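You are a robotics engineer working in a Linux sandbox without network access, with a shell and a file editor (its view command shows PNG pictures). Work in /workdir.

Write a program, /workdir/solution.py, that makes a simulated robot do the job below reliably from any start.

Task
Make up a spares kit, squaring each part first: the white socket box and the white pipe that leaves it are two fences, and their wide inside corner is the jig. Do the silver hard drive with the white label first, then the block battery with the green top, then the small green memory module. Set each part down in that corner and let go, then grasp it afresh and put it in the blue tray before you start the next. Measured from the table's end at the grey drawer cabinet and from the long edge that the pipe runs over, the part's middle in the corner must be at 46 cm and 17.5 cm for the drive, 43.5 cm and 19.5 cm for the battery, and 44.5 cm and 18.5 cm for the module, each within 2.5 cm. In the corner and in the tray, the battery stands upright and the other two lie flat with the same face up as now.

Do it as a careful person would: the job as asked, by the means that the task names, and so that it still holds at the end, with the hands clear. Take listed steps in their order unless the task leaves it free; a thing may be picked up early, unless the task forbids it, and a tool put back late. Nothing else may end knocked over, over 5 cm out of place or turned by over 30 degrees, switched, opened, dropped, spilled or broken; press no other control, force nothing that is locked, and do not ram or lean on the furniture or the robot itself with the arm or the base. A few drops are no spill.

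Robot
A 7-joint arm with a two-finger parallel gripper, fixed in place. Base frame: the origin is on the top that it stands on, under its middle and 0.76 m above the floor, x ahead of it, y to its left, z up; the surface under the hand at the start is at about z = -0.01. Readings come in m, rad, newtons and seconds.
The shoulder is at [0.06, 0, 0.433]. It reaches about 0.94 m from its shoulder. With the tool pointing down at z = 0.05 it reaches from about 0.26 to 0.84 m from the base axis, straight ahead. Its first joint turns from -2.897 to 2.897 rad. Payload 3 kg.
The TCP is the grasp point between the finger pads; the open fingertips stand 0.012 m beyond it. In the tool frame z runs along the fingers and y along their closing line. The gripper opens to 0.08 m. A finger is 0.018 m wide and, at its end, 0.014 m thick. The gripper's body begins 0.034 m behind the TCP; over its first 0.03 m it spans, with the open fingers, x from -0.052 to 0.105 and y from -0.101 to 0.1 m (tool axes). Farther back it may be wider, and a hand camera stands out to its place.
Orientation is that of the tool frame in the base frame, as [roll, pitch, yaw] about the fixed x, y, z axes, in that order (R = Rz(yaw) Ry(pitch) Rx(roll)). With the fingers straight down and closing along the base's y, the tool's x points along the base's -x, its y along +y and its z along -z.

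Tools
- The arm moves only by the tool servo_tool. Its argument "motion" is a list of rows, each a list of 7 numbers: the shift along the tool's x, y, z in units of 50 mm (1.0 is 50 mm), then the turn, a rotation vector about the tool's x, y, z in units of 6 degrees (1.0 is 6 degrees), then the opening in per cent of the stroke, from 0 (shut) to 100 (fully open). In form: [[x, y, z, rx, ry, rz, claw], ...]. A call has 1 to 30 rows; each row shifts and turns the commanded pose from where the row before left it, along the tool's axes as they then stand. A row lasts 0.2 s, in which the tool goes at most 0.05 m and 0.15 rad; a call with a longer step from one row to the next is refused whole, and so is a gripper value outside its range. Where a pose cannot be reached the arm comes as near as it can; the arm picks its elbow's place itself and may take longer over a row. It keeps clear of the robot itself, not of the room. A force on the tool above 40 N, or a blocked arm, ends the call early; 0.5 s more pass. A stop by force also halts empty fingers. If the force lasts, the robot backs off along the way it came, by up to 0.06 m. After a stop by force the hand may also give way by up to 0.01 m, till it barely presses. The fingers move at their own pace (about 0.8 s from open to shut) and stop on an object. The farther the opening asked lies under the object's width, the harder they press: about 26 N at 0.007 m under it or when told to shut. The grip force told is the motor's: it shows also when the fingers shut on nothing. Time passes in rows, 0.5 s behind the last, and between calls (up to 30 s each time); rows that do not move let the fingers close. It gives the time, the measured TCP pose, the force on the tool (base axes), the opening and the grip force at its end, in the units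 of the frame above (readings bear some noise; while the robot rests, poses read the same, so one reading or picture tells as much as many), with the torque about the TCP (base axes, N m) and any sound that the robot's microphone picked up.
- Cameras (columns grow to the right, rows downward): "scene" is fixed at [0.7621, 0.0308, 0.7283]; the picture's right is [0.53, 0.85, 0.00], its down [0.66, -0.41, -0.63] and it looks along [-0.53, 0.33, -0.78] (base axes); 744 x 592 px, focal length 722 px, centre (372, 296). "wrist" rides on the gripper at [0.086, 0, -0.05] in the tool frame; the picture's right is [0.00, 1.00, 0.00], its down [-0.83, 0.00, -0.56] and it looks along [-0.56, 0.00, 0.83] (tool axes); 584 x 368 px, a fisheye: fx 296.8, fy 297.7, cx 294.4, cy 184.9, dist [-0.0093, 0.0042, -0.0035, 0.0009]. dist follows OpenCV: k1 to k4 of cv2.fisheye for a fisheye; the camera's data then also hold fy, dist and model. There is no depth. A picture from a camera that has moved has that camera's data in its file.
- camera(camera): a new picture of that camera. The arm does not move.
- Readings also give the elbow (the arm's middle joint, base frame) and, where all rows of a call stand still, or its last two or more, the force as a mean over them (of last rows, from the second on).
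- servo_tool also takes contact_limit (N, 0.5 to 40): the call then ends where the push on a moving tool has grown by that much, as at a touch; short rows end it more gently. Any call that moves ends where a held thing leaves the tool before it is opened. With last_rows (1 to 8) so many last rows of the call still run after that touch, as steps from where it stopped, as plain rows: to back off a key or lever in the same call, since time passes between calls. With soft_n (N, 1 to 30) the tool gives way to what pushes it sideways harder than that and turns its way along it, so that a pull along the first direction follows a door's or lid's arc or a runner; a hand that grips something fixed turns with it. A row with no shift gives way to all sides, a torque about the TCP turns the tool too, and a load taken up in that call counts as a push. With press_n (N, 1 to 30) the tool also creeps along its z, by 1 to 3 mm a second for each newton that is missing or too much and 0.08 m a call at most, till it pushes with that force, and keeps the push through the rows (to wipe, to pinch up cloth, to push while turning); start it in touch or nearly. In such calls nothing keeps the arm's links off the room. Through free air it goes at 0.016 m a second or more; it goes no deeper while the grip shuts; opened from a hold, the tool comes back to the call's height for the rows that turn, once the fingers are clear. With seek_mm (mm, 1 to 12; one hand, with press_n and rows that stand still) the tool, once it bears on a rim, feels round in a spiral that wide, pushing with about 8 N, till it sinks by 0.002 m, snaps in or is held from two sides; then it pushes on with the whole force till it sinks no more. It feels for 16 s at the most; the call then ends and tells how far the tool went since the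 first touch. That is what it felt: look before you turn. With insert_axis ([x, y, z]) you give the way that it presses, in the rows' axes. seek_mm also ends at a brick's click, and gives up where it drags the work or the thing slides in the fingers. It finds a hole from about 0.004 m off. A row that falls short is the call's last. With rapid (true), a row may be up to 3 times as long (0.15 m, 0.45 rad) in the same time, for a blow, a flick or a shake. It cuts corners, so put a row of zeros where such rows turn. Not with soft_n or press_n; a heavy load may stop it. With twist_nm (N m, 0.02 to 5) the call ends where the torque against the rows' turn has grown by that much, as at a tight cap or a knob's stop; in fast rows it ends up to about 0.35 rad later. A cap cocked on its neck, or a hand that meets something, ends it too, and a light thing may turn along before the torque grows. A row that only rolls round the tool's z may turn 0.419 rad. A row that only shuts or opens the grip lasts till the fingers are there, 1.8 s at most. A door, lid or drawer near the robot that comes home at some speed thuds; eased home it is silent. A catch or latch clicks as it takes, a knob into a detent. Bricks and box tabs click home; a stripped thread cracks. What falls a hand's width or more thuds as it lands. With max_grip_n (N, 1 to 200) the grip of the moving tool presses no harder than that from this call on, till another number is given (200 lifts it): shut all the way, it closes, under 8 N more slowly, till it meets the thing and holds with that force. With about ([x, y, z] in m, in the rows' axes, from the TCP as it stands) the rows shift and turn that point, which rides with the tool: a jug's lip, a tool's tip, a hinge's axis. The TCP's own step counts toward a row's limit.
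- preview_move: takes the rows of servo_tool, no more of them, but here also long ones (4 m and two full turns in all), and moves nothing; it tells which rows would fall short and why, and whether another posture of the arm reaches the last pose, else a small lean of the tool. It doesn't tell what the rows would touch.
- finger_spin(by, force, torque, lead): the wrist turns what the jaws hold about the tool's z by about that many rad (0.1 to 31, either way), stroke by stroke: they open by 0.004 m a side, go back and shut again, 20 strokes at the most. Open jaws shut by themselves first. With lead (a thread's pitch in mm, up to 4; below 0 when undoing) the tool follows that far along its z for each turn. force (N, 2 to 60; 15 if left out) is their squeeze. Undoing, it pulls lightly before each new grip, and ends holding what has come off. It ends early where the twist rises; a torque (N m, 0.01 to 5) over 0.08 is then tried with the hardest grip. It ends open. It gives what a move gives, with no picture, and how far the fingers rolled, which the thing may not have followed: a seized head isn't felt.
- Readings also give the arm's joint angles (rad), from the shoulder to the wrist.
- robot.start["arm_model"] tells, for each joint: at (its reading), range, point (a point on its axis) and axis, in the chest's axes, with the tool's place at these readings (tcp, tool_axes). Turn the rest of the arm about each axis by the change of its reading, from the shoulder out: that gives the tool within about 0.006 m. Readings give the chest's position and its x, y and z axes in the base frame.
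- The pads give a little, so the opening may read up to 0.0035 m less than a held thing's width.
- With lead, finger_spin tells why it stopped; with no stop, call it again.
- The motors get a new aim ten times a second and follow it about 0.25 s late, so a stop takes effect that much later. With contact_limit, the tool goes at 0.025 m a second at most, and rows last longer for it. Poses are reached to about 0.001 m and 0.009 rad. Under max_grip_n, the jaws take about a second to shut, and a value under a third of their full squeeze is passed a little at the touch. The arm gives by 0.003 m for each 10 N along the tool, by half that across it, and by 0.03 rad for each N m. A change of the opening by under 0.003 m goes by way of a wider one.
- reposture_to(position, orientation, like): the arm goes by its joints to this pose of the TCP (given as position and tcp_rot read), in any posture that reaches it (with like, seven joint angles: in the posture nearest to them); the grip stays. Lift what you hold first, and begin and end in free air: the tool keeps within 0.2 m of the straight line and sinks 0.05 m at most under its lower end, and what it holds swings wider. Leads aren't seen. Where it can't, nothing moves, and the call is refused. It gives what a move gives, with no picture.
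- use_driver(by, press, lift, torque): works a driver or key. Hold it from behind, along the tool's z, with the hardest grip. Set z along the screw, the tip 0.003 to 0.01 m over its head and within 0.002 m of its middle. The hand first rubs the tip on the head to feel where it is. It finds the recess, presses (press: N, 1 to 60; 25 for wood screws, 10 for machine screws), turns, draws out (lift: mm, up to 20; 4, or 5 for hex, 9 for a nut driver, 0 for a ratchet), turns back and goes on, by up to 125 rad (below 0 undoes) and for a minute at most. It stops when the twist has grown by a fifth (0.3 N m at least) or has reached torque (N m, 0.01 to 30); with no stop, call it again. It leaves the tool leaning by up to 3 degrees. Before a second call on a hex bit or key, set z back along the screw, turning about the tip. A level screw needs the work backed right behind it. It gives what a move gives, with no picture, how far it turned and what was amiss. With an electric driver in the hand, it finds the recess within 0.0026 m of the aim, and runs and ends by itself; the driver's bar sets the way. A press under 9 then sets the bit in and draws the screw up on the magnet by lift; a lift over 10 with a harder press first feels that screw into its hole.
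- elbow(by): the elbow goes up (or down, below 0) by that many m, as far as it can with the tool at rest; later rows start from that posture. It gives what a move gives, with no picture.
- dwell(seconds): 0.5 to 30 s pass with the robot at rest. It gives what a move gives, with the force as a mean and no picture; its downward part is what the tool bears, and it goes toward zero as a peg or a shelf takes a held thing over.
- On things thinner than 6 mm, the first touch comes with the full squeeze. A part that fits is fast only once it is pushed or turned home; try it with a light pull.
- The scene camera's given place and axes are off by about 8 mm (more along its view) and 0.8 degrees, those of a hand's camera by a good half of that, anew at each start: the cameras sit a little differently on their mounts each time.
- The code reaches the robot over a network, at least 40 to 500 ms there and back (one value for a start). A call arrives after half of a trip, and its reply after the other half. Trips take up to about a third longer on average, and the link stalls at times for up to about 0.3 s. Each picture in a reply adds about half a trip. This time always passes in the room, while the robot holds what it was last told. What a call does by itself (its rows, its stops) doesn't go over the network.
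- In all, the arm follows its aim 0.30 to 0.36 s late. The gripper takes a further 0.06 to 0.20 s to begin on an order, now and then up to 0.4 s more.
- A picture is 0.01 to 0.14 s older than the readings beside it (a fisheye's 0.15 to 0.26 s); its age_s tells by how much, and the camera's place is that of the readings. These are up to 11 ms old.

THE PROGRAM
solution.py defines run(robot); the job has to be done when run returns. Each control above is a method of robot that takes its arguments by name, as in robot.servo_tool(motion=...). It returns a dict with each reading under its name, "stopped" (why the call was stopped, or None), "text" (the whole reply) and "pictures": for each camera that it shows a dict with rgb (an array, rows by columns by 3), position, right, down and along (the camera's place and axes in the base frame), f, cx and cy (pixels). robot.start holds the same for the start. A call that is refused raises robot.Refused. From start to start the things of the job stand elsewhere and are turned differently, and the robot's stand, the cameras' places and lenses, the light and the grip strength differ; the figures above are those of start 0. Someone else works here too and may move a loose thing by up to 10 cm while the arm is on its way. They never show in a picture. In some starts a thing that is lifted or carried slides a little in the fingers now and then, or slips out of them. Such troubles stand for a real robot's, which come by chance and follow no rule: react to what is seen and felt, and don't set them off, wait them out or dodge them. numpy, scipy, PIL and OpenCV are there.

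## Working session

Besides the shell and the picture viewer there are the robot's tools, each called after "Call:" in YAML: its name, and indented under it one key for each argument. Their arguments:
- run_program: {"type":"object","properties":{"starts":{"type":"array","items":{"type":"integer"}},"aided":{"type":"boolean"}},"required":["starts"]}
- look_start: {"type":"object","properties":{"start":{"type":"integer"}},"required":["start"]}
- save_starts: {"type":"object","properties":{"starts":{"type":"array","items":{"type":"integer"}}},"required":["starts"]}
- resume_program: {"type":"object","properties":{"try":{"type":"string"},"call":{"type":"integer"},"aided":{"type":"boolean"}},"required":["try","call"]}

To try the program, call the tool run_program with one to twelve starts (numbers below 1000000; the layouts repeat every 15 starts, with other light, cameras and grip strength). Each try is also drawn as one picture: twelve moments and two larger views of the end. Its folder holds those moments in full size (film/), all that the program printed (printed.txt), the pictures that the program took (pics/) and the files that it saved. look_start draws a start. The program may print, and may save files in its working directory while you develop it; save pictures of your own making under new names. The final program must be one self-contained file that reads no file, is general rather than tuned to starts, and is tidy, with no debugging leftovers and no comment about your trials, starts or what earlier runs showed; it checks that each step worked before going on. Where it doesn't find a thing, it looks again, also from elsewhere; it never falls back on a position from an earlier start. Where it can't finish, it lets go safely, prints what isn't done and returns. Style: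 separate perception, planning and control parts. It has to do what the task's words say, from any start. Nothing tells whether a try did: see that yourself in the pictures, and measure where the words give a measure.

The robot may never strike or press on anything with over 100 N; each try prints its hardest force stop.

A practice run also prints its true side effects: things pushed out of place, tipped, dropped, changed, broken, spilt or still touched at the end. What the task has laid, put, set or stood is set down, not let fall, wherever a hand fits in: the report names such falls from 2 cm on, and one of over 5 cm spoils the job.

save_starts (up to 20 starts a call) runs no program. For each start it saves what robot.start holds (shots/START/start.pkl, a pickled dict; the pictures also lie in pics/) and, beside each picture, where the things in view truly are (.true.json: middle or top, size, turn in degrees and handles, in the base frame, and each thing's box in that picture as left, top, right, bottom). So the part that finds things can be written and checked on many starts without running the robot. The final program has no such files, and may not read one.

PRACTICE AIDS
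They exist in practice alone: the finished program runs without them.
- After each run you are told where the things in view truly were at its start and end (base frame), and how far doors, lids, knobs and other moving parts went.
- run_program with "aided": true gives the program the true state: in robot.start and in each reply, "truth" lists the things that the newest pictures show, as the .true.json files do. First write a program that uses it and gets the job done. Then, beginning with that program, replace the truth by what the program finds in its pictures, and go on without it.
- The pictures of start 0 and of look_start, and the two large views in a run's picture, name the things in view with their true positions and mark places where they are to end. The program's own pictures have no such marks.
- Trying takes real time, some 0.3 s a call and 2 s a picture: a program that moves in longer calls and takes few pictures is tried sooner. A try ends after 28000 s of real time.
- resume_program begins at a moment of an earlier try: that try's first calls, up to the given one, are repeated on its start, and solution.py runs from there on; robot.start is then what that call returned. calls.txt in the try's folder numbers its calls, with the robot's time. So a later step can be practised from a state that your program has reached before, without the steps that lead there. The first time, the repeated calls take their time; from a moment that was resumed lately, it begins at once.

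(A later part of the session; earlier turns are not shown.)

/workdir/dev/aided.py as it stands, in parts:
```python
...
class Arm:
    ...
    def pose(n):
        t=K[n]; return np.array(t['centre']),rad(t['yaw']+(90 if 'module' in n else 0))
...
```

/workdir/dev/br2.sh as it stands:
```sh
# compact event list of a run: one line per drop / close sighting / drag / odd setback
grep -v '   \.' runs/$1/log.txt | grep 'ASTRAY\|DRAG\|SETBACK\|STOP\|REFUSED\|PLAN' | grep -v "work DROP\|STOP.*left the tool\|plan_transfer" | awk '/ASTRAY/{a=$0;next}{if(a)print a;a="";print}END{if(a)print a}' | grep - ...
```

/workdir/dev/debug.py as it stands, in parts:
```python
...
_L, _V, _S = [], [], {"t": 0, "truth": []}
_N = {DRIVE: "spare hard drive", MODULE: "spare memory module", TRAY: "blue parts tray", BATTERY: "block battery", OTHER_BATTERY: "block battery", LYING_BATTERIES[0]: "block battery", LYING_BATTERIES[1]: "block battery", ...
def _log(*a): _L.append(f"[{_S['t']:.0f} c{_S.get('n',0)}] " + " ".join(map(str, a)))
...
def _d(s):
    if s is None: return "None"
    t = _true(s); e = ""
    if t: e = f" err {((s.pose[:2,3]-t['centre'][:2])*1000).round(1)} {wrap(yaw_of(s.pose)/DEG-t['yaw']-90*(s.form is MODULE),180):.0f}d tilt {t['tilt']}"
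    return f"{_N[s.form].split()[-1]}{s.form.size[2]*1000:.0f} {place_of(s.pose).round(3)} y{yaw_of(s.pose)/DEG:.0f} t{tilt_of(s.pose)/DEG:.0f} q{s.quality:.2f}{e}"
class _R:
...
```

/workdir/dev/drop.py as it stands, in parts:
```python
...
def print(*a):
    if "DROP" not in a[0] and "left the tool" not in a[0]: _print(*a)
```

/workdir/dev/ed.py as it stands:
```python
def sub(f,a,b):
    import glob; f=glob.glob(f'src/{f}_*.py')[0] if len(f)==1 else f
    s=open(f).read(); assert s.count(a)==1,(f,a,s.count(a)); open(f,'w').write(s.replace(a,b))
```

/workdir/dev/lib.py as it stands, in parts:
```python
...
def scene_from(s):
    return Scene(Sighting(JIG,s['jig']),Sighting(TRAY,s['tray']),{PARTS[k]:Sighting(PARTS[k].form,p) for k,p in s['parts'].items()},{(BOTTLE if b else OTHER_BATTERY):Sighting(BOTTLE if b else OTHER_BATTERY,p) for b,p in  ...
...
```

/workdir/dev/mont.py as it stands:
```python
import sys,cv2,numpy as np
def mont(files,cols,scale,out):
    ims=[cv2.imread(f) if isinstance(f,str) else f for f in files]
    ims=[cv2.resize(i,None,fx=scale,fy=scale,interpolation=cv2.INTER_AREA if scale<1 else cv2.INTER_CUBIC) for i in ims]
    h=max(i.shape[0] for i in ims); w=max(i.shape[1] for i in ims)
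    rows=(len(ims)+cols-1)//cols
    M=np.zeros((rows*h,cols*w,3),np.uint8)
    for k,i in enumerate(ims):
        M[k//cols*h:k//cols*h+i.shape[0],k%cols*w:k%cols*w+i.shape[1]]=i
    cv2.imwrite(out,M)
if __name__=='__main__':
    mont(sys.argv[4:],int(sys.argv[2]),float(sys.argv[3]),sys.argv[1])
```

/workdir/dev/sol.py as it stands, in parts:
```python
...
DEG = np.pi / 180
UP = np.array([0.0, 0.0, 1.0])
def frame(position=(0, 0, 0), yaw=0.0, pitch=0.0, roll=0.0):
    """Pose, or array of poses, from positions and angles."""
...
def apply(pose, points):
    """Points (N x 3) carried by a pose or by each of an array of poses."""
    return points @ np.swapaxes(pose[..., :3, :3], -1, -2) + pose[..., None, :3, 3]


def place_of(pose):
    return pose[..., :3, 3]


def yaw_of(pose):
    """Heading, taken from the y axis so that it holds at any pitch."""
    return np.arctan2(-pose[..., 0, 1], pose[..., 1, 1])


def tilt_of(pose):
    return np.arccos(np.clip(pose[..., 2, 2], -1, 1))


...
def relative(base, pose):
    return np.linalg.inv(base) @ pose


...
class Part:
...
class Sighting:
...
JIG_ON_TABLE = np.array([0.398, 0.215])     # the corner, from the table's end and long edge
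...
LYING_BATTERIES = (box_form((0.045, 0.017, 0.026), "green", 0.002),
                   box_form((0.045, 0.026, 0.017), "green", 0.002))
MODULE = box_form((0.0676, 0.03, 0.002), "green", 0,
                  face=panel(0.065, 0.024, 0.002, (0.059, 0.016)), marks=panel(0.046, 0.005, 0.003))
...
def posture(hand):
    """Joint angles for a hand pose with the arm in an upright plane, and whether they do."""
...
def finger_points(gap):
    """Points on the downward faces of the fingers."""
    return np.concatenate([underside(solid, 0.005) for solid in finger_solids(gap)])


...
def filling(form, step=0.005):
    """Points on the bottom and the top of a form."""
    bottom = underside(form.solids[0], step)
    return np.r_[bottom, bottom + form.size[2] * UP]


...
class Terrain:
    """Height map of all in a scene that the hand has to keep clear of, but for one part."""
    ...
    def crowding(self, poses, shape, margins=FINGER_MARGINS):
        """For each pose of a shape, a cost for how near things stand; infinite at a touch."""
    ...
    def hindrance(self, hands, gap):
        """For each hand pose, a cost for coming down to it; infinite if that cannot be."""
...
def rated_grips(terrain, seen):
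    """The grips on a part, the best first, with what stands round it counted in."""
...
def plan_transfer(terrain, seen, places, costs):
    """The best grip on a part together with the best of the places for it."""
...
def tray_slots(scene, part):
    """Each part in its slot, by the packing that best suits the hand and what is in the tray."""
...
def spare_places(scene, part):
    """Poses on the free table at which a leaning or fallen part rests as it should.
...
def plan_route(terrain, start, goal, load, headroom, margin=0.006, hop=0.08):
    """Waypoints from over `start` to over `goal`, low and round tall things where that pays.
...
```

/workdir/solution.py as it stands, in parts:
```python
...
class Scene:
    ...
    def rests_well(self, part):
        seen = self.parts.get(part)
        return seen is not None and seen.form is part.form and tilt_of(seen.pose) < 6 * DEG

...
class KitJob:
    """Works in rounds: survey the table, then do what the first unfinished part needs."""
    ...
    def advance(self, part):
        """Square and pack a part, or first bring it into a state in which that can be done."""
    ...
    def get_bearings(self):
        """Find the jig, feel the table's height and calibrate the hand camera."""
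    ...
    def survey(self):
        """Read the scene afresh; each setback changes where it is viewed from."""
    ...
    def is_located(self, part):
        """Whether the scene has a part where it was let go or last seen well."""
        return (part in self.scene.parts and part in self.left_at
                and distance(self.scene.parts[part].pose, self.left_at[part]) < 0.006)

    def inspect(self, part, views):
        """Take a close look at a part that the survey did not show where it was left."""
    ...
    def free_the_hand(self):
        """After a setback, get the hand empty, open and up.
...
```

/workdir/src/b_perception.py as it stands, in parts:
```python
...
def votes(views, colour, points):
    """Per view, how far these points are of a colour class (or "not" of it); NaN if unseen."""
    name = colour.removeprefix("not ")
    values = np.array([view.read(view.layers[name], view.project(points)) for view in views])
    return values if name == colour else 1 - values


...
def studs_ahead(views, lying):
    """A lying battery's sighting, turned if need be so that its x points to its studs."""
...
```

```bash
cd /workdir && python3 - <<'E'
import sys; sys.path.insert(0,'dev')
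from ed import sub
sub('a','''PARTS = (Part(''','''OVERTURNED_MODULE = replace(MODULE)
PARTS = (Part(''')
sub('b','''def calibrate(''','''def settled(views, seen):
    """Decide what an outline leaves open: a lying battery's heading, the module's upper face."""
    if seen.form in LYING_BATTERIES:
        return studs_ahead(views, seen)
    if seen.form is MODULE:
        board, _, label = (np.nanmean(votes(views, "whiteness", apply(seen.pose, points)))
                           for _, points in MODULE.patches)
        if label < 1.2 * board:
            return replace(seen, form=OVERTURNED_MODULE)
    return seen


def calibrate(''')
sub('b','''{part: seen for part, seen in parts.items() if seen},''','''{part: settled(views, seen) for part, seen in parts.items() if seen},''')
sub('e','''seen if seen.form is part.form else studs_ahead(views, seen)''','''settled(views, seen)''')
sub('c','''    # It is let go a little short of upright, which keeps the hand's back off the table.
    upright = (places @ frame(0.001 * UP, pitch=8 * DEG)
''','''    # It is put on its end. The battery is let go a little short of upright, which keeps the
    # hand's back off the table; the module a little past it, so that it lies down turned over.
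    lean = -10 * DEG if seen.form is OVERTURNED_MODULE else 8 * DEG
    upright = (places @ frame(0.001 * UP, pitch=lean)
''')
E
cat dev/t23.py | head -50; cat dev/topple.py dev/resume.py
```

```text
# offline planning with noise on the first survey of every layout
from lib import *
import os
if not os.path.exists('dev/firsts.pkl'):
    F={}
    for r in sorted(glob.glob('runs/00[789]_*')+glob.glob('runs/019_*')+glob.glob('runs/021_*')):
        k=int(r.split('start')[1])%15
        try: S=load(r[5:])[1]
        except Exception: continue
        if S and len(S)>2 and len(S[2]['parts'])==3: F[k]=S[2]
    pickle.dump(F,open('dev/firsts.pkl','wb'))
F=pickle.load(open('dev/firsts.pkl','rb')); rng=np.random.default_rng(int(sys.argv[1]))
def noisy(p,s): return nudged(p,*(rng.normal(size=3)*[s,s,s*8]))
for k in ([int(a) for a in sys.argv[3:]] or sorted(F)):
    res=[];t0=time.time()
    for rep in range(int(sys.argv[2])):
        sc=scene_from(F[k]); tray=sc.tray.pose; cs=[]
        for part in PARTS:
            sc.tray.pose=noisy(tray,.0005)
            for places in (jig_places,tray_places):
                T=Terrain(sc,part)
                try: g,pl=plan_transfer(T,sc.parts[part],*places(sc,part))
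                except Setback: cs.append(99); continue
                cs.append(g.cost+T.hindrance((pl@np.linalg.inv(g.held))[None],g.opening)[0]+T.crowding(pl[None],filling(part.form))[0])
                sc.parts[part]=Sighting(part.form,noisy(pl,.001))
        res.append(cs)
    print(k,np.median(res,0).round(1),np.max(res,0).round(1),(np.array(res)==99).sum(0),f'{time.time()-t0:.0f}s',flush=True)
# dev: topple the battery on purpose (before the job), then work on the battery alone
def _topple(job, quarter, where, yaw):
    part = PARTS[1]; sc = job.scene; seen = sc.parts[part]; T = Terrain(sc, part); best = None
    for g in rated_grips(T, seen):
        if not np.isfinite(g.cost) or g.width != (0.017, 0.026)[quarter] or abs(tilt_of(g.hand) - 20 * DEG) > .01 or abs(g.held[0, 3]) > .02: continue
        lean = -2 * coordinates(g.hand)[4]
        for dy in np.arange(12) * 30 * DEG:
            H = sc.jig.pose @ frame((*where, 0), yaw + dy, -coordinates(g.hand)[4] * 1.1); pts = apply(H @ g.held, seen.form.solids[0]); H = shifted(H, (sc.jig.pose[2, 3] - pts[:, 2].min()) * UP)
            if np.isfinite(T.hindrance(H[None], g.opening))[0]: best = g, H; break
        if best: break
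    g, H = best
    job.pick_up(job.aim(part, g.hand), g)
    job.follow(plan_route(T, job.arm.pose, H, np.r_[finger_points(g.width), apply(g.held, filling(seen.form, 0.008))], .02))
    job.set_down(H, g); job.left_at[part] = H; _log("DRAG toppled")
def run(robot):
    r = _R(robot); job = KitJob(r); rng = np.random.default_rng(int(abs(robot.start["pictures"]["scene"]["rgb"].sum())))
    try:
        job.get_bearings(); part = PARTS[1]; n = 0
        for _ in range(9):
            try:
                views = job.survey()
                if not job.is_located(part): job.inspect(part, views)
                if job.scene.rests_well(part):
                    if n == 2: break
                    if n == 0: job.transfer(part, lambda sc, p: (sc.jig.pose @ frame((.09, -.1, 0), np.arange(8) * 45 * DEG), np.zeros(8)))
                    _topple(job, (n + int(rng.integers(2)) * 0 + _S.setdefault("k", int(rng.integers(2)))) % 2, [(.05, -.06), (-.12, -.0)][n], rng.uniform(0, 6.28)); n += 1
                else: job.advance(part)
            except Setback as e:
                print("Setback", e); job.setbacks += 1; job.free_the_hand()
    finally:
        open("log.txt", "w").write("\n".join(_L) + "\n"); _pk.dump(dict(views=_V, scenes=_S.get("scenes"), studs=_S.get("studs")), open("views.pkl", "wb"))
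_wrap(_G, "studs_ahead", lambda r, *a: _S.setdefault("studs", []).append((len(_V), LYING_BATTERIES.index(r.form), r.pose)))
_gb = KitJob.get_bearings
def _get(job):
    job.arm.set_opening(STROKE) if job.arm.gap > .07 or job.arm.gap < .003 and job.arm.pose[2, 3] > .07 else job.free_the_hand()
    _gb(job); job.packed = {p for p in PARTS if job.scene.in_tray(p)}
KitJob.get_bearings = _get
```

```bash
cd /workdir && python3 - <<'E'
import sys; sys.path.insert(0,'dev')
from ed import sub
sub('c','frame((0.01, 0, 0.016), np.pi, -20 * DEG)','frame((length / 4, 0, 0.016), np.pi, -20 * DEG)')
E
cat > dev/t34.py <<'E'
from lib import *
F=pickle.load(open('dev/firsts.pkl','rb')); part=PARTS[2]
for k in ([int(a) for a in sys.argv[1:]] or sorted(F)):
    sc=scene_from(F[k]); t0=time.time()
    slots=tray_slots(sc,part)
    for p in PARTS[:2]: sc.parts[p]=slots[p]
    sc.parts[part]=Sighting(OVERTURNED_MODULE,sc.jig.pose@frame((.035,-.045,0),np.pi/2)); out=[]
    for i in range(3):
        T=Terrain(sc,part); seen=sc.parts[part]
        try: g,pl=plan_transfer(T,seen,*spare_places(sc,part))
        except Setback: out.append('X'); break
        H=pl@np.linalg.inv(g.held)
        load=np.r_[finger_points(g.width),apply(g.held,filling(seen.form,.008))]
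        try: r=plan_route(T,g.hand,H,load,.013); rz=(r[:,2,3].max()*1000).round()
        except Setback: rz='NOROUTE'
        out.append(f"w{g.width} off{g.held[0,3]*1000:.0f} p{tilt_of(g.hand)/DEG:.0f}->{tilt_of(H)/DEG:.0f} c{g.cost:.0f}+{T.hindrance(H[None],g.opening)[0]:.0f} rz{rz}"+(f" uv{(place_of(relative(sc.jig.pose,H))+(*JIG_ON_TABLE,0)).round(3)} q{posture(H)[0].round(1)}" if tilt_of(pl)>1 else ''))
        if tilt_of(pl)>1: break
        sc.parts[part]=replace(seen,pose=pl)
    print(k,*out,f'{time.time()-t0:.0f}s',sep=' | ',flush=True)
E
timeout 575 python3 dev/t34.py 2>&1 | tail -20
```

```text
0 | X | 1s
1 | X | 1s
2 | X | 1s
3 | X | 1s
4 | X | 1s
5 | X | 1s
6 | X | 1s
7 | X | 1s
8 | X | 1s
9 | X | 1s
10 | X | 1s
11 | X | 1s
12 | X | 1s
13 | X | 1s
14 | X | 1s
```

```bash
cd /workdir && python3 - <<'E' 2>&1 | tail -30
import sys; sys.path.insert(0,'dev')
from lib import *
F=pickle.load(open('dev/firsts.pkl','rb')); part=PARTS[2]
for k in (0,12):
    sc=scene_from(F[k])
    seen=sc.parts[part]=Sighting(OVERTURNED_MODULE,sc.jig.pose@frame((.035,-.045,0),np.pi/2))
    T=Terrain(sc,part); P,c=spare_places(sc,part); n=len(P)//2
    c2=T.crowding(P,filling(seen.form))
    print(n,np.isfinite(c[:n]).sum(),np.isfinite(c[n:]).sum(),np.isfinite(c2[:n]).sum(),np.isfinite(c2[n:]).sum())
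    G=rated_grips(T,seen); print([(g.width,round(g.held[0,3],3),round(tilt_of(g.hand)/DEG),round(g.cost,1)) for g in G[:6]])
E
```

```text
2784 2784 865 2784 2784
[(0.03, np.float64(0.0), 0, np.float64(inf)), (0.03, np.float64(0.0), 0, np.float64(inf)), (0.03, np.float64(-0.002), 8, np.float64(inf)), (0.03, np.float64(-0.001), 8, np.float64(inf)), (0.03, np.float64(0.002), 8, np.float64(inf)), (0.03, np.float64(0.001), 8, np.float64(inf))]
2784 2784 816 2784 2784
[(0.03, np.float64(0.0), 0, np.float64(inf)), (0.03, np.float64(0.0), 0, np.float64(inf)), (0.03, np.float64(-0.002), 8, np.float64(inf)), (0.03, np.float64(-0.001), 8, np.float64(inf)), (0.03, np.float64(0.002), 8, np.float64(inf)), (0.03, np.float64(0.001), 8, np.float64(inf))]
```

```bash
cd /workdir && sed -i 's/; out=\[\]/; out=[]; sc.clear_clutter(sc.parts[part])/' dev/t34.py && timeout 575 python3 dev/t34.py 2>&1 | tail -20
```

```text
0 | X | 1s
1 | X | 1s
2 | X | 1s
3 | X | 1s
4 | X | 1s
5 | X | 1s
6 | X | 1s
7 | X | 1s
8 | X | 1s
9 | X | 1s
10 | X | 1s
11 | X | 1s
12 | X | 1s
13 | X | 1s
14 | X | 1s
```

```bash
cd /workdir && python3 - <<'E' 2>&1 | tail -30
import sys; sys.path.insert(0,'dev')
from lib import *
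F=pickle.load(open('dev/firsts.pkl','rb')); part=PARTS[2]
sc=scene_from(F[12]); print(place_of(sc.jig.pose),yaw_of(sc.jig.pose)/DEG)
D,S=load('023_start42'); print([place_of(relative(s['jig'],s['parts'][2])) for s in S[-4:] if 2 in s['parts']])
for xy in [(.035,-.045),(.026,-.04),(.042,-.046),(.05,-.046)]:
    seen=sc.parts[part]=Sighting(OVERTURNED_MODULE,sc.jig.pose@frame((*xy,0),np.pi/2))
    T=Terrain(sc,part); G=rated_grips(T,seen); print(xy,[(g.width,round(g.held[0,3],3),round(tilt_of(g.hand)/DEG),round(g.cost,1)) for g in G[:2]])
E
```

```text
[ 0.6482 -0.1257 -0.0099] -0.19947043030366748
[array([-0.2159,  0.145 ,  0.    ]), array([ 0.0397, -0.0369,  0.    ]), array([-0.0748,  0.0231,  0.    ]), array([-0.1475,  0.3287,  0.003 ])]
(0.035, -0.045) [(0.03, np.float64(0.0), 0, np.float64(inf)), (0.03, np.float64(0.0), 0, np.float64(inf))]
(0.026, -0.04) [(0.03, np.float64(-0.0), 0, np.float64(inf)), (0.03, np.float64(-0.0), 0, np.float64(inf))]
(0.042, -0.046) [(0.03, np.float64(-0.0), 0, np.float64(2.4)), (0.03, np.float64(0.008), 0, np.float64(2.9))]
(0.05, -0.046) [(0.03, np.float64(-0.0), 0, np.float64(1.6)), (0.03, np.float64(0.008), 0, np.float64(2.5))]
```

```bash
cd /workdir && sed -i 's/(.035,-.045,0)/(.05,-.046,0)/' dev/t34.py && timeout 575 python3 dev/t34.py 2>&1 | tail -20
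```

```text
0 | w0.03 off-0 p0->0 c2+1 rz34.0 | w0.03 off10 p20->80 c12+6 rz59.0 uv[0.181 0.282 0.048] q[ 0.9  1.2  0.   1.5  0.   1.8 -0.1] | 9s
1 | w0.03 off-0 p0->0 c2+1 rz34.0 | w0.03 off10 p20->80 c12+5 rz59.0 uv[0.104 0.644 0.048] q[ 1.8  1.4  0.   1.   0.   2.1 -0.1] | 10s
2 | w0.03 off0 p0->0 c2+0 rz25.0 | w0.03 off10 p20->80 c12+2 rz92.0 uv[0.306 0.831 0.048] q[-0.6  0.9  0.   2.2  0.   1.4  0. ] | 9s
3 | w0.03 off0 p0->0 c2+0 rz25.0 | w0.03 off10 p20->80 c12+1 rz85.0 uv[0.402 0.831 0.048] q[-0.8  1.   0.   2.   0.   1.6 -0. ] | 9s
4 | w0.03 off-0 p0->0 c2+0 rz32.0 | w0.03 off10 p20->80 c12+1 rz59.0 uv[0.151 0.373 0.048] q[1.1 1.3 0.  1.2 0.  2.  0. ] | 9s
5 | w0.03 off-0 p0->0 c2+1 rz55.0 | w0.03 off0 p0->0 c1+0 rz15.0 | w0.03 off0 p0->0 c1+0 rz15.0 | 12s
6 | w0.03 off0 p0->0 c2+1 rz34.0 | w0.03 off10 p20->80 c12+1 rz60.0 uv[0.119 0.341 0.048] q[ 1.   1.1  0.   1.7  0.   1.7 -0. ] | 10s
7 | w0.03 off0 p0->0 c2+1 rz34.0 | w0.03 off10 p20->80 c12+4 rz58.0 uv[0.104 0.644 0.048] q[ 1.8  1.4  0.   1.   0.   2.1 -0.1] | 10s
8 | w0.03 off0 p0->0 c2+0 rz55.0 | w0.03 off17 p20->80 c14+1 rz67.0 uv[0.248 0.373 0.055] q[ 0.2  1.4  0.   1.1  0.   2.1 -0. ] | 10s
9 | w0.03 off0 p0->0 c2+1 rz55.0 | w0.03 off10 p20->80 c12+1 rz60.0 uv[0.119 0.341 0.048] q[ 1.   1.1  0.   1.7  0.   1.7 -0. ] | 10s
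10 | w0.03 off0 p0->0 c2+1 rz55.0 | w0.03 off17 p20->80 c13+4 rz67.0 uv[0.184 0.341 0.055] q[ 0.9  1.4  0.   1.1  0.   2.1 -0. ] | 9s
11 | w0.03 off0 p0->0 c2+0 rz25.0 | w0.03 off10 p20->80 c12+2 rz92.0 uv[0.306 0.831 0.048] q[-0.6  0.9  0.   2.2  0.   1.4  0. ] | 10s
12 | w0.03 off-0 p0->0 c2+1 rz55.0 | w0.03 off10 p20->80 c12+1 rz59.0 uv[0.183 0.373 0.048] q[ 0.1  1.2  0.   1.5  0.   1.8 -0. ] | 10s
13 | w0.03 off0 p0->0 c2+1 rz55.0 | w0.03 off10 p20->80 c12+5 rz60.0 uv[0.247 0.341 0.048] q[ 0.9  1.5  0.   0.9  0.   2.1 -0. ] | 8s
14 | w0.03 off0 p0->0 c2+1 rz55.0 | w0.03 off10 p20->80 c12+2 rz60.0 uv[0.247 0.373 0.048] q[ 0.1  1.4  0.   1.1  0.   2.  -0. ] | 10s
```

```bash
cd /workdir && sed -i 's/MODULE: "spare memory module", /MODULE: "spare memory module", OVERTURNED_MODULE: "spare memory module", /; s/90\*(s.form is MODULE)/90*(s.form.size == MODULE.size)/' dev/debug.py && cat > dev/flip.py <<'E'
# dev: turn the module over on purpose, then let the program turn it back
def run(robot):
    r = _R(robot); job = KitJob(r)
    try:
        job.get_bearings(); part = PARTS[2]; flipped = False
        for _ in range(8):
            try:
                views = job.survey()
                if not job.is_located(part): job.inspect(part, views)
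                seen = job.scene.parts[part]; flipped |= seen.form is OVERTURNED_MODULE
                _log("DRAG face", "back" if seen.form is OVERTURNED_MODULE else "label")
                if not flipped: job.scene.parts[part] = replace(seen, form=OVERTURNED_MODULE)
                elif job.scene.rests_well(part): print("flipped twice"); break
                job.advance(part)
            except Setback as e:
                print("Setback", e); job.setbacks += 1; job.free_the_hand()
    finally:
        open("log.txt", "w").write("\n".join(_L) + "\n"); _pk.dump(dict(views=_V, scenes=_S.get("scenes")), open("views.pkl", "wb"))
E
cat src/*.py dev/debug.py dev/flip.py > solution.py; python3 -c "import solution" && echo ok
```

```text
ok
```

Call:
run_program:
  starts: [12,0]
  aided: true

```text
start 12: the program ran to its end; ended at 775 s after 396 calls; force stops 0; side effects: none; picture: runs/027_start12/film.png
truly, at the start (base frame, m): spare hard drive middle [0.521, 0.076, -0.006], turned -172.0 degrees; orange work table top [1.173, 0.11, -0.01], turned 180.0 degrees; blue parts tray top [0.53, 0.209, -0.007], turned -177.0 degrees; block battery middle [0.489, -0.136, 0.014], turned 62.0 degrees; spare memory module middle [0.432, 0.02, -0.008], turned 168.0 degrees; dusting brush middle [0.331, 0.185, -0.006], turned -96.0 degrees; blue parts tray middle [0.53, 0.209, -0.001], turned -177.0 degrees; block battery middle [0.38, -0.071, 0.014], turned 165.0 degrees
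truly, at the end (base frame, m): spare hard drive middle [0.521, 0.076, -0.006], turned -172.0 degrees; blue parts tray top [0.53, 0.209, -0.007], turned -177.0 degrees; block battery middle [0.489, -0.136, 0.014], turned 62.0 degrees; spare memory module middle [0.418, 0.038, -0.008], turned 105.0 degrees; block battery middle [0.38, -0.071, 0.014], turned 165.0 degrees; dusting brush middle [0.331, 0.185, -0.006], turned -96.0 degrees; blue parts tray middle [0.53, 0.209, -0.001], turned -177.0 degrees; flux cleaner bottle middle [0.34, -0.24, 0.102], turned 70.0 degrees; socket box switch middle [0.655, -0.076, 0.035], turned to 12.0 degrees (shut -12.0, open 12.0); flux cleaner bottle trigger middle [0.329, -0.269, 0.17], turned to -0.0 degrees (shut 0.0, open 20.0); insulating tape middle [0.48, -0.24, 0.0], turned 180.0 degrees; foam wiping pad middle [0.575, -0.24, 0.002]
truly, parts that move: socket box switch turns from -12 (shut) to 12 (open) degrees: 12 at the start, 12 to 12 on the way, 12 at the end; flux cleaner bottle trigger turns from 0 (shut) to 20 (open) degrees: -0 at the start, -0 to -0 on the way, -0 at the end
Setback the held thing left the tool; the commanded pose is now the measured one
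Setback the held thing left the tool; the commanded pose is now the measured one
Setback the fingers do not hold the part by its sides
flipped twice

start 0: the program ran to its end; ended at 366 s after 215 calls; force stops 0; side effects: none; picture: runs/027_start0/film.png
truly, at the start (base frame, m): spare hard drive middle [0.402, 0.315, -0.006], turned -127.0 degrees; orange work table top [0.751, 0.907, -0.01], turned -135.0 degrees; blue parts tray top [0.275, 0.474, -0.007], turned -132.0 degrees; block battery middle [0.375, 0.225, 0.014], turned -9.0 degrees; spare memory module middle [0.275, 0.278, -0.008], turned -147.0 degrees; blue parts tray middle [0.275, 0.474, -0.001], turned -132.0 degrees; dusting brush middle [0.151, 0.317, -0.006], turned -51.0 degrees; socket box switch middle [0.517, 0.41, 0.035], turned to 12.0 degrees (shut -12.0, open 12.0); block battery middle [0.367, 0.17, 0.014], turned -150.0 degrees; flux cleaner bottle middle [0.41, 0.071, 0.102], turned 115.0 degrees; flux cleaner bottle trigger middle [0.423, 0.043, 0.17], turned to -0.0 degrees (shut 0.0, open 20.0); insulating tape middle [0.509, 0.17, 0.0], turned -135.0 degrees; foam wiping pad middle [0.576, 0.237, 0.002]
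truly, at the end (base frame, m): spare hard drive middle [0.402, 0.315, -0.006], turned -127.0 degrees; blue parts tray top [0.275, 0.474, -0.007], turned -132.0 degrees; block battery middle [0.375, 0.225, 0.014], turned -9.0 degrees; spare memory module middle [0.065, 0.482, -0.008], turned 150.0 degrees; dusting brush middle [0.151, 0.317, -0.006], turned -51.0 degrees; blue parts tray middle [0.275, 0.474, -0.001], turned -132.0 degrees; block battery middle [0.367, 0.17, 0.014], turned -150.0 degrees
truly, parts that move: socket box switch turns from -12 (shut) to 12 (open) degrees: 12 at the start, 12 to 12 on the way, 12 at the end; flux cleaner bottle trigger turns from 0 (shut) to 20 (open) degrees: -0 at the start, -0 to -0 on the way, -0 at the end
flipped twice
```

```bash
cd /workdir && sh dev/br2.sh 027_start12 150; echo; sh dev/br2.sh 027_start0 150; grep -A28 "tilt 80" runs/027_start0/log.txt | tail -29 | cut -c1-150
```

```text
[87 c47] DRAG face label
[171 c84] DRAG face label
[171 c84] PLAN w0.03 b0.002 off10 p20 c12.5 -> [0.3853 0.0284 0.0246] tilt 80
[274 c135] ASTRAY pic31 module2 [ 0.416  0.035 -0.01 ] y152 t0 q0.96 err [-0.  -0.7] -0d tilt 0 m0.84
[274 c135] DRAG face label
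[274 c135] PLAN w0.03 b0.002 off2 p8 c6.1 -> [ 0.4126  0.0271 -0.0099] tilt 8
[337 c169] DRAG face label
[337 c169] PLAN w0.03 b0.002 off10 p20 c12.2 -> [0.3853 0.0284 0.0246] tilt 80
[449 c226] ASTRAY pic48 module2 [ 0.37   0.021 -0.01 ] y15 t0 q0.93 err [0.1 0. ] -0d tilt 0 m0.79
[449 c226] DRAG face label
[449 c226] PLAN w0.03 b0.002 off10 p20 c12.8 -> [0.3853 0.0284 0.0246] tilt 80
[549 c277] ASTRAY pic59 module2 [ 0.373  0.021 -0.01 ] y15 t0 q0.83 err [-0.3 -0.9] -0d tilt 0 m0.64
[549 c277] DRAG face label
[549 c277] PLAN w0.03 b0.002 off10 p20 c12.8 -> [0.3853 0.0284 0.0246] tilt 80
[662 c337] ASTRAY pic70 module2 [ 0.416  0.037 -0.01 ] y15 t0 q0.92 err [ 0.7 -0.5] -0d tilt 180 m0.60
[662 c337] DRAG face back
[662 c337] PLAN w0.03 b0.002 off10 p20 c12.7 -> [0.3853 0.0284 0.0246] tilt 80
[774 c396] ASTRAY pic81 module2 [ 0.418  0.037 -0.01 ] y15 t0 q0.87 err [-0.  -0.8] 0d tilt 0 m0.70
[774 c396] DRAG face label

[78 c51] DRAG face label
[156 c90] DRAG face label
[156 c90] PLAN w0.03 b0.002 off10 p20 c12.0 -> [0.0478 0.4519 0.0247] tilt 80
[264 c154] ASTRAY pic31 module2 [ 0.064  0.482 -0.01 ] y61 t0 q0.99 err [-1. -0.] -0d tilt 180 m0.77
[264 c154] DRAG face back
[264 c154] PLAN w0.03 b0.002 off10 p20 c13.3 -> [0.0478 0.4519 0.0247] tilt 80
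[366 c215] ASTRAY pic42 module2 [ 0.064  0.482 -0.01 ] y60 t0 q0.99 err [-0.5 -0.1] 0d tilt 0 m0.91
[366 c215] DRAG face label
[264 c154] PLAN w0.03 b0.002 off10 p20 c13.3 -> [0.0478 0.4519 0.0247] tilt 80
[264 c154]    . route [140.  65.]
[271 c155]    . reposture_to 0  [0.0721, 0.4959, 0.0649] F [0.0, -0.1, -0.6] gap 0.0797 q [ 1.4   0.71  0.1   2.09  0.12  0.68 -2.82] 
[272 c156]    . servo_tool 1  [0.0712, 0.4962, 0.0649] F [-0.1, 0.0, -0.3] gap 0.0797 q [ 1.4   0.71  0.1   2.09  0.12  0.67 -2.82] 
[272 c157]    . dwell 0  [0.0713, 0.4962, 0.0649] F [-0.5, 0.2, -1.6] gap 0.0797 q [ 1.4   0.71  0.1   2.09  0.12  0.67 -2.82] 
[272 c158] LOOK pic31 module2 [ 0.064  0.481 -0.01 ] y61 t0 q1.00 err [-1.1 -1.2] -0d tilt 180 m0.76 moved 1.2
[274 c159]    . servo_tool 1  [0.0717, 0.4949, 0.0647] F [0.6, -0.4, -0.6] gap 0.0401 q [ 1.4   0.71  0.1   2.09  0.12  0.67 -2.82] 
[277 c160]    . servo_tool 13 3 [0.0715, 0.495, 0.0146] F [-1.0, -0.1, -0.1] gap 0.0401 q [ 1.4   0.84  0.11  2.02  0.1   0.6  -2.81] 
[281 c161]    . servo_tool 13 3 [0.0717, 0.496, 0.0047] F [-0.8, 0.7, 0.9] gap 0.0401 q [ 1.39  0.87  0.11  2.    0.09  0.59 -2.81] stopped in row 13:
[283 c162]    . servo_tool 3  [0.0717, 0.496, 0.0047] F [-0.9, 0.0, 0.1] gap 0.0298 q [ 1.39  0.87  0.11  2.    0.09  0.59 -2.81] 
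[284 c163]    . servo_tool 3  [0.0717, 0.496, 0.0047] F [-0.3, 0.3, -0.5] gap 0.029 q [ 1.39  0.87  0.11  2.    0.09  0.59 -2.81] 
[284 c163]    . route [24. 34. 41. 47. 51. 55. 59. 60. 58.]
[287 c164]    . servo_tool 2  [0.072, 0.4946, 0.0238] F [0.7, -0.1, -0.5] gap 0.029 q [ 1.38  0.82  0.12  2.04  0.09  0.61 -2.81] 
[289 c165]    . reposture_to 0  [0.0693, 0.4924, 0.0338] F [0.6, -0.3, -0.6] gap 0.029 q [ 1.38  0.74  0.14  2.25  0.12  0.2  -2.05] 
[291 c166]    . reposture_to 0  [0.0679, 0.4891, 0.0415] F [-1.1, 1.2, 0.2] gap 0.029 q [ 1.66  0.71 -0.09  2.27 -0.09  0.2  -0.95] 
[293 c167]    . reposture_to 0  [0.066, 0.4846, 0.0468] F [-0.3, -0.3, 0.2] gap 0.029 q [ 1.63  0.73 -0.05  2.12 -0.08  0.59 -0.18] 
[295 c168]    . reposture_to 0  [0.064, 0.4809, 0.0509] F [0.4, -0.3, 0.3] gap 0.029 q [1.35 0.78 0.14 1.99 0.15 0.86 0.3 ] 
[296 c169]    . reposture_to 0  [0.062, 0.4779, 0.0547] F [0.5, -0.1, -0.7] gap 0.029 q [1.31 0.88 0.16 1.82 0.16 1.15 0.29] 
[297 c170]    . reposture_to 0  [0.06, 0.4738, 0.0582] F [-0.3, -0.4, -0.7] gap 0.029 q [1.28 1.   0.18 1.63 0.18 1.43 0.29] 
[298 c171]    . reposture_to 0  [0.0585, 0.47, 0.0595] F [0.2, 0.8, 0.1] gap 0.029 q [1.26 1.15 0.19 1.41 0.2  1.71 0.3 ] 
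[300 c172]    . reposture_to 0  [0.0563, 0.4666, 0.0588] F [-0.4, 0.6, -0.1] gap 0.029 q [1.27 1.33 0.18 1.16 0.26 1.99 0.33] 
[301 c173]    . servo_tool 4 3 [0.0565, 0.4667, 0.0477] F [0.6, 0.0, 0.9] gap 0.029 q [1.28 1.37 0.17 1.12 0.25 1.99 0.32] 
[304 c174]    . servo_tool 18 3 [0.0561, 0.4667, 0.037] F [-0.8, -0.4, 0.7] gap 0.029 q [1.28 1.4  0.18 1.08 0.24 2.   0.32] stopped in row 13: the fo
[306 c175]    . servo_tool 3  [0.0561, 0.4667, 0.037] F [-0.4, 0.3, -0.3] gap 0.039 q [1.28 1.4  0.18 1.08 0.24 2.   0.32] 
[308 c176]    . servo_tool 7  [0.0559, 0.4675, 0.0973] F [-0.6, -0.1, 0.1] gap 0.039 q [1.26 1.23 0.19 1.26 0.26 2.   0.34] 
[310 c177]    . servo_tool 3  [0.0558, 0.4675, 0.0972] F [1.2, 0.2, -0.2] gap 0.0803 q [1.26 1.23 0.19 1.25 0.26 2.   0.34] 
[310 c177]    . route [ 97. 149. 201. 253. 305.]
[311 c178]    . reposture_to 0  [0.1136, 0.4348, 0.149] F [-0.3, -0.8, -0.2] gap 0.0803 q [1.2  0.78 0.14 1.78 0.17 1.6  0.22] 
[313 c179]    . reposture_to 0  [0.171, 0.4024, 0.2011] F [0.9, 0.0, 0.8] gap 0.0803 q [1.19 0.4  0.06 2.16 0.11 1.27 0.13] 
```

View /workdir/runs/027_start0/film.png

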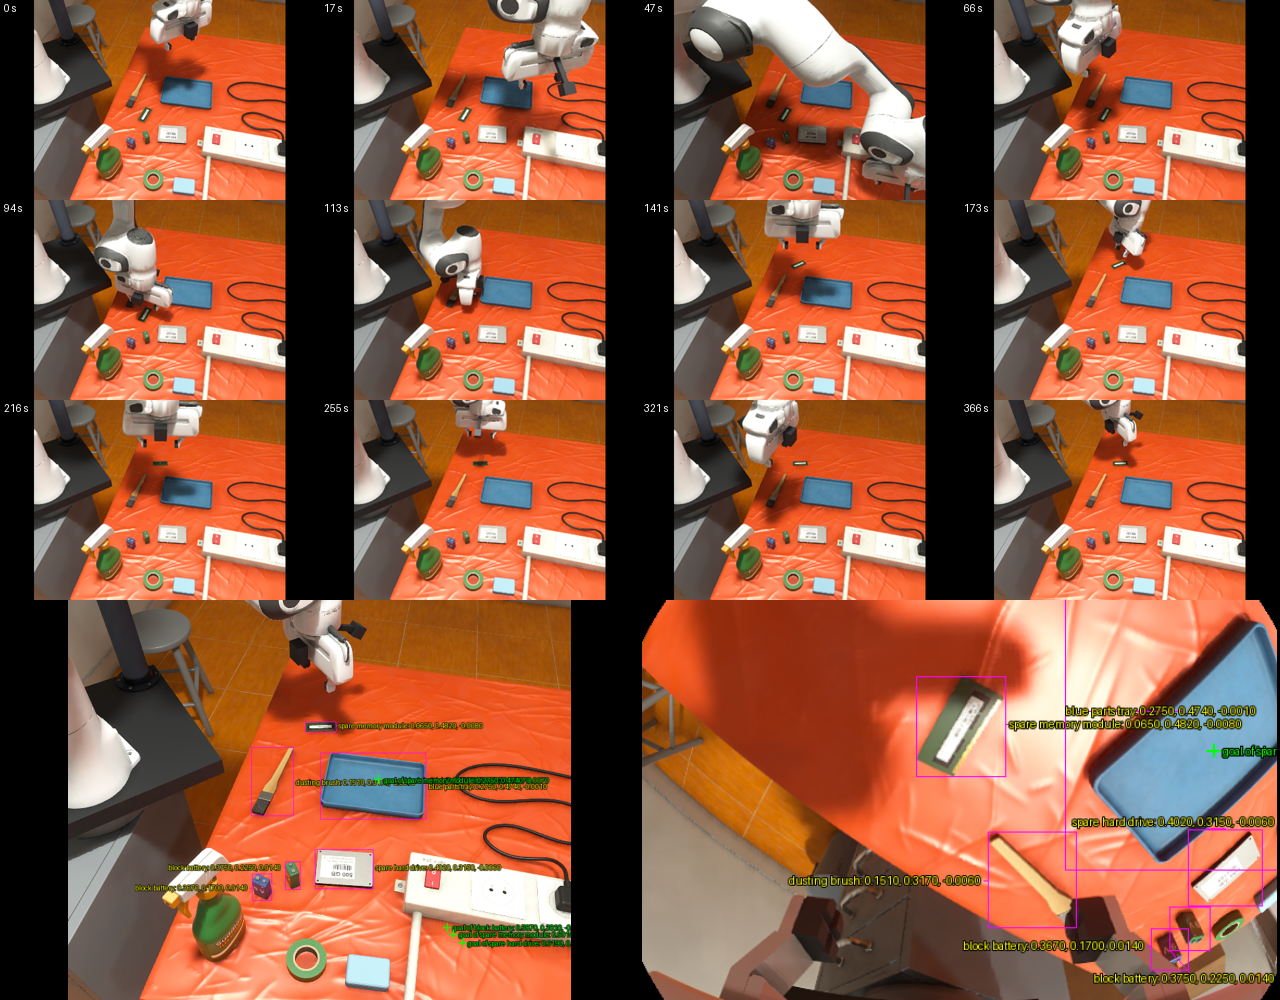

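```bash
cd /workdir
rm -f runs/00*/views.pkl.tmp; cat src/*.py dev/debug.py > solution.py; python3 -c "import solution" && echo ok
```

```text
ok
```

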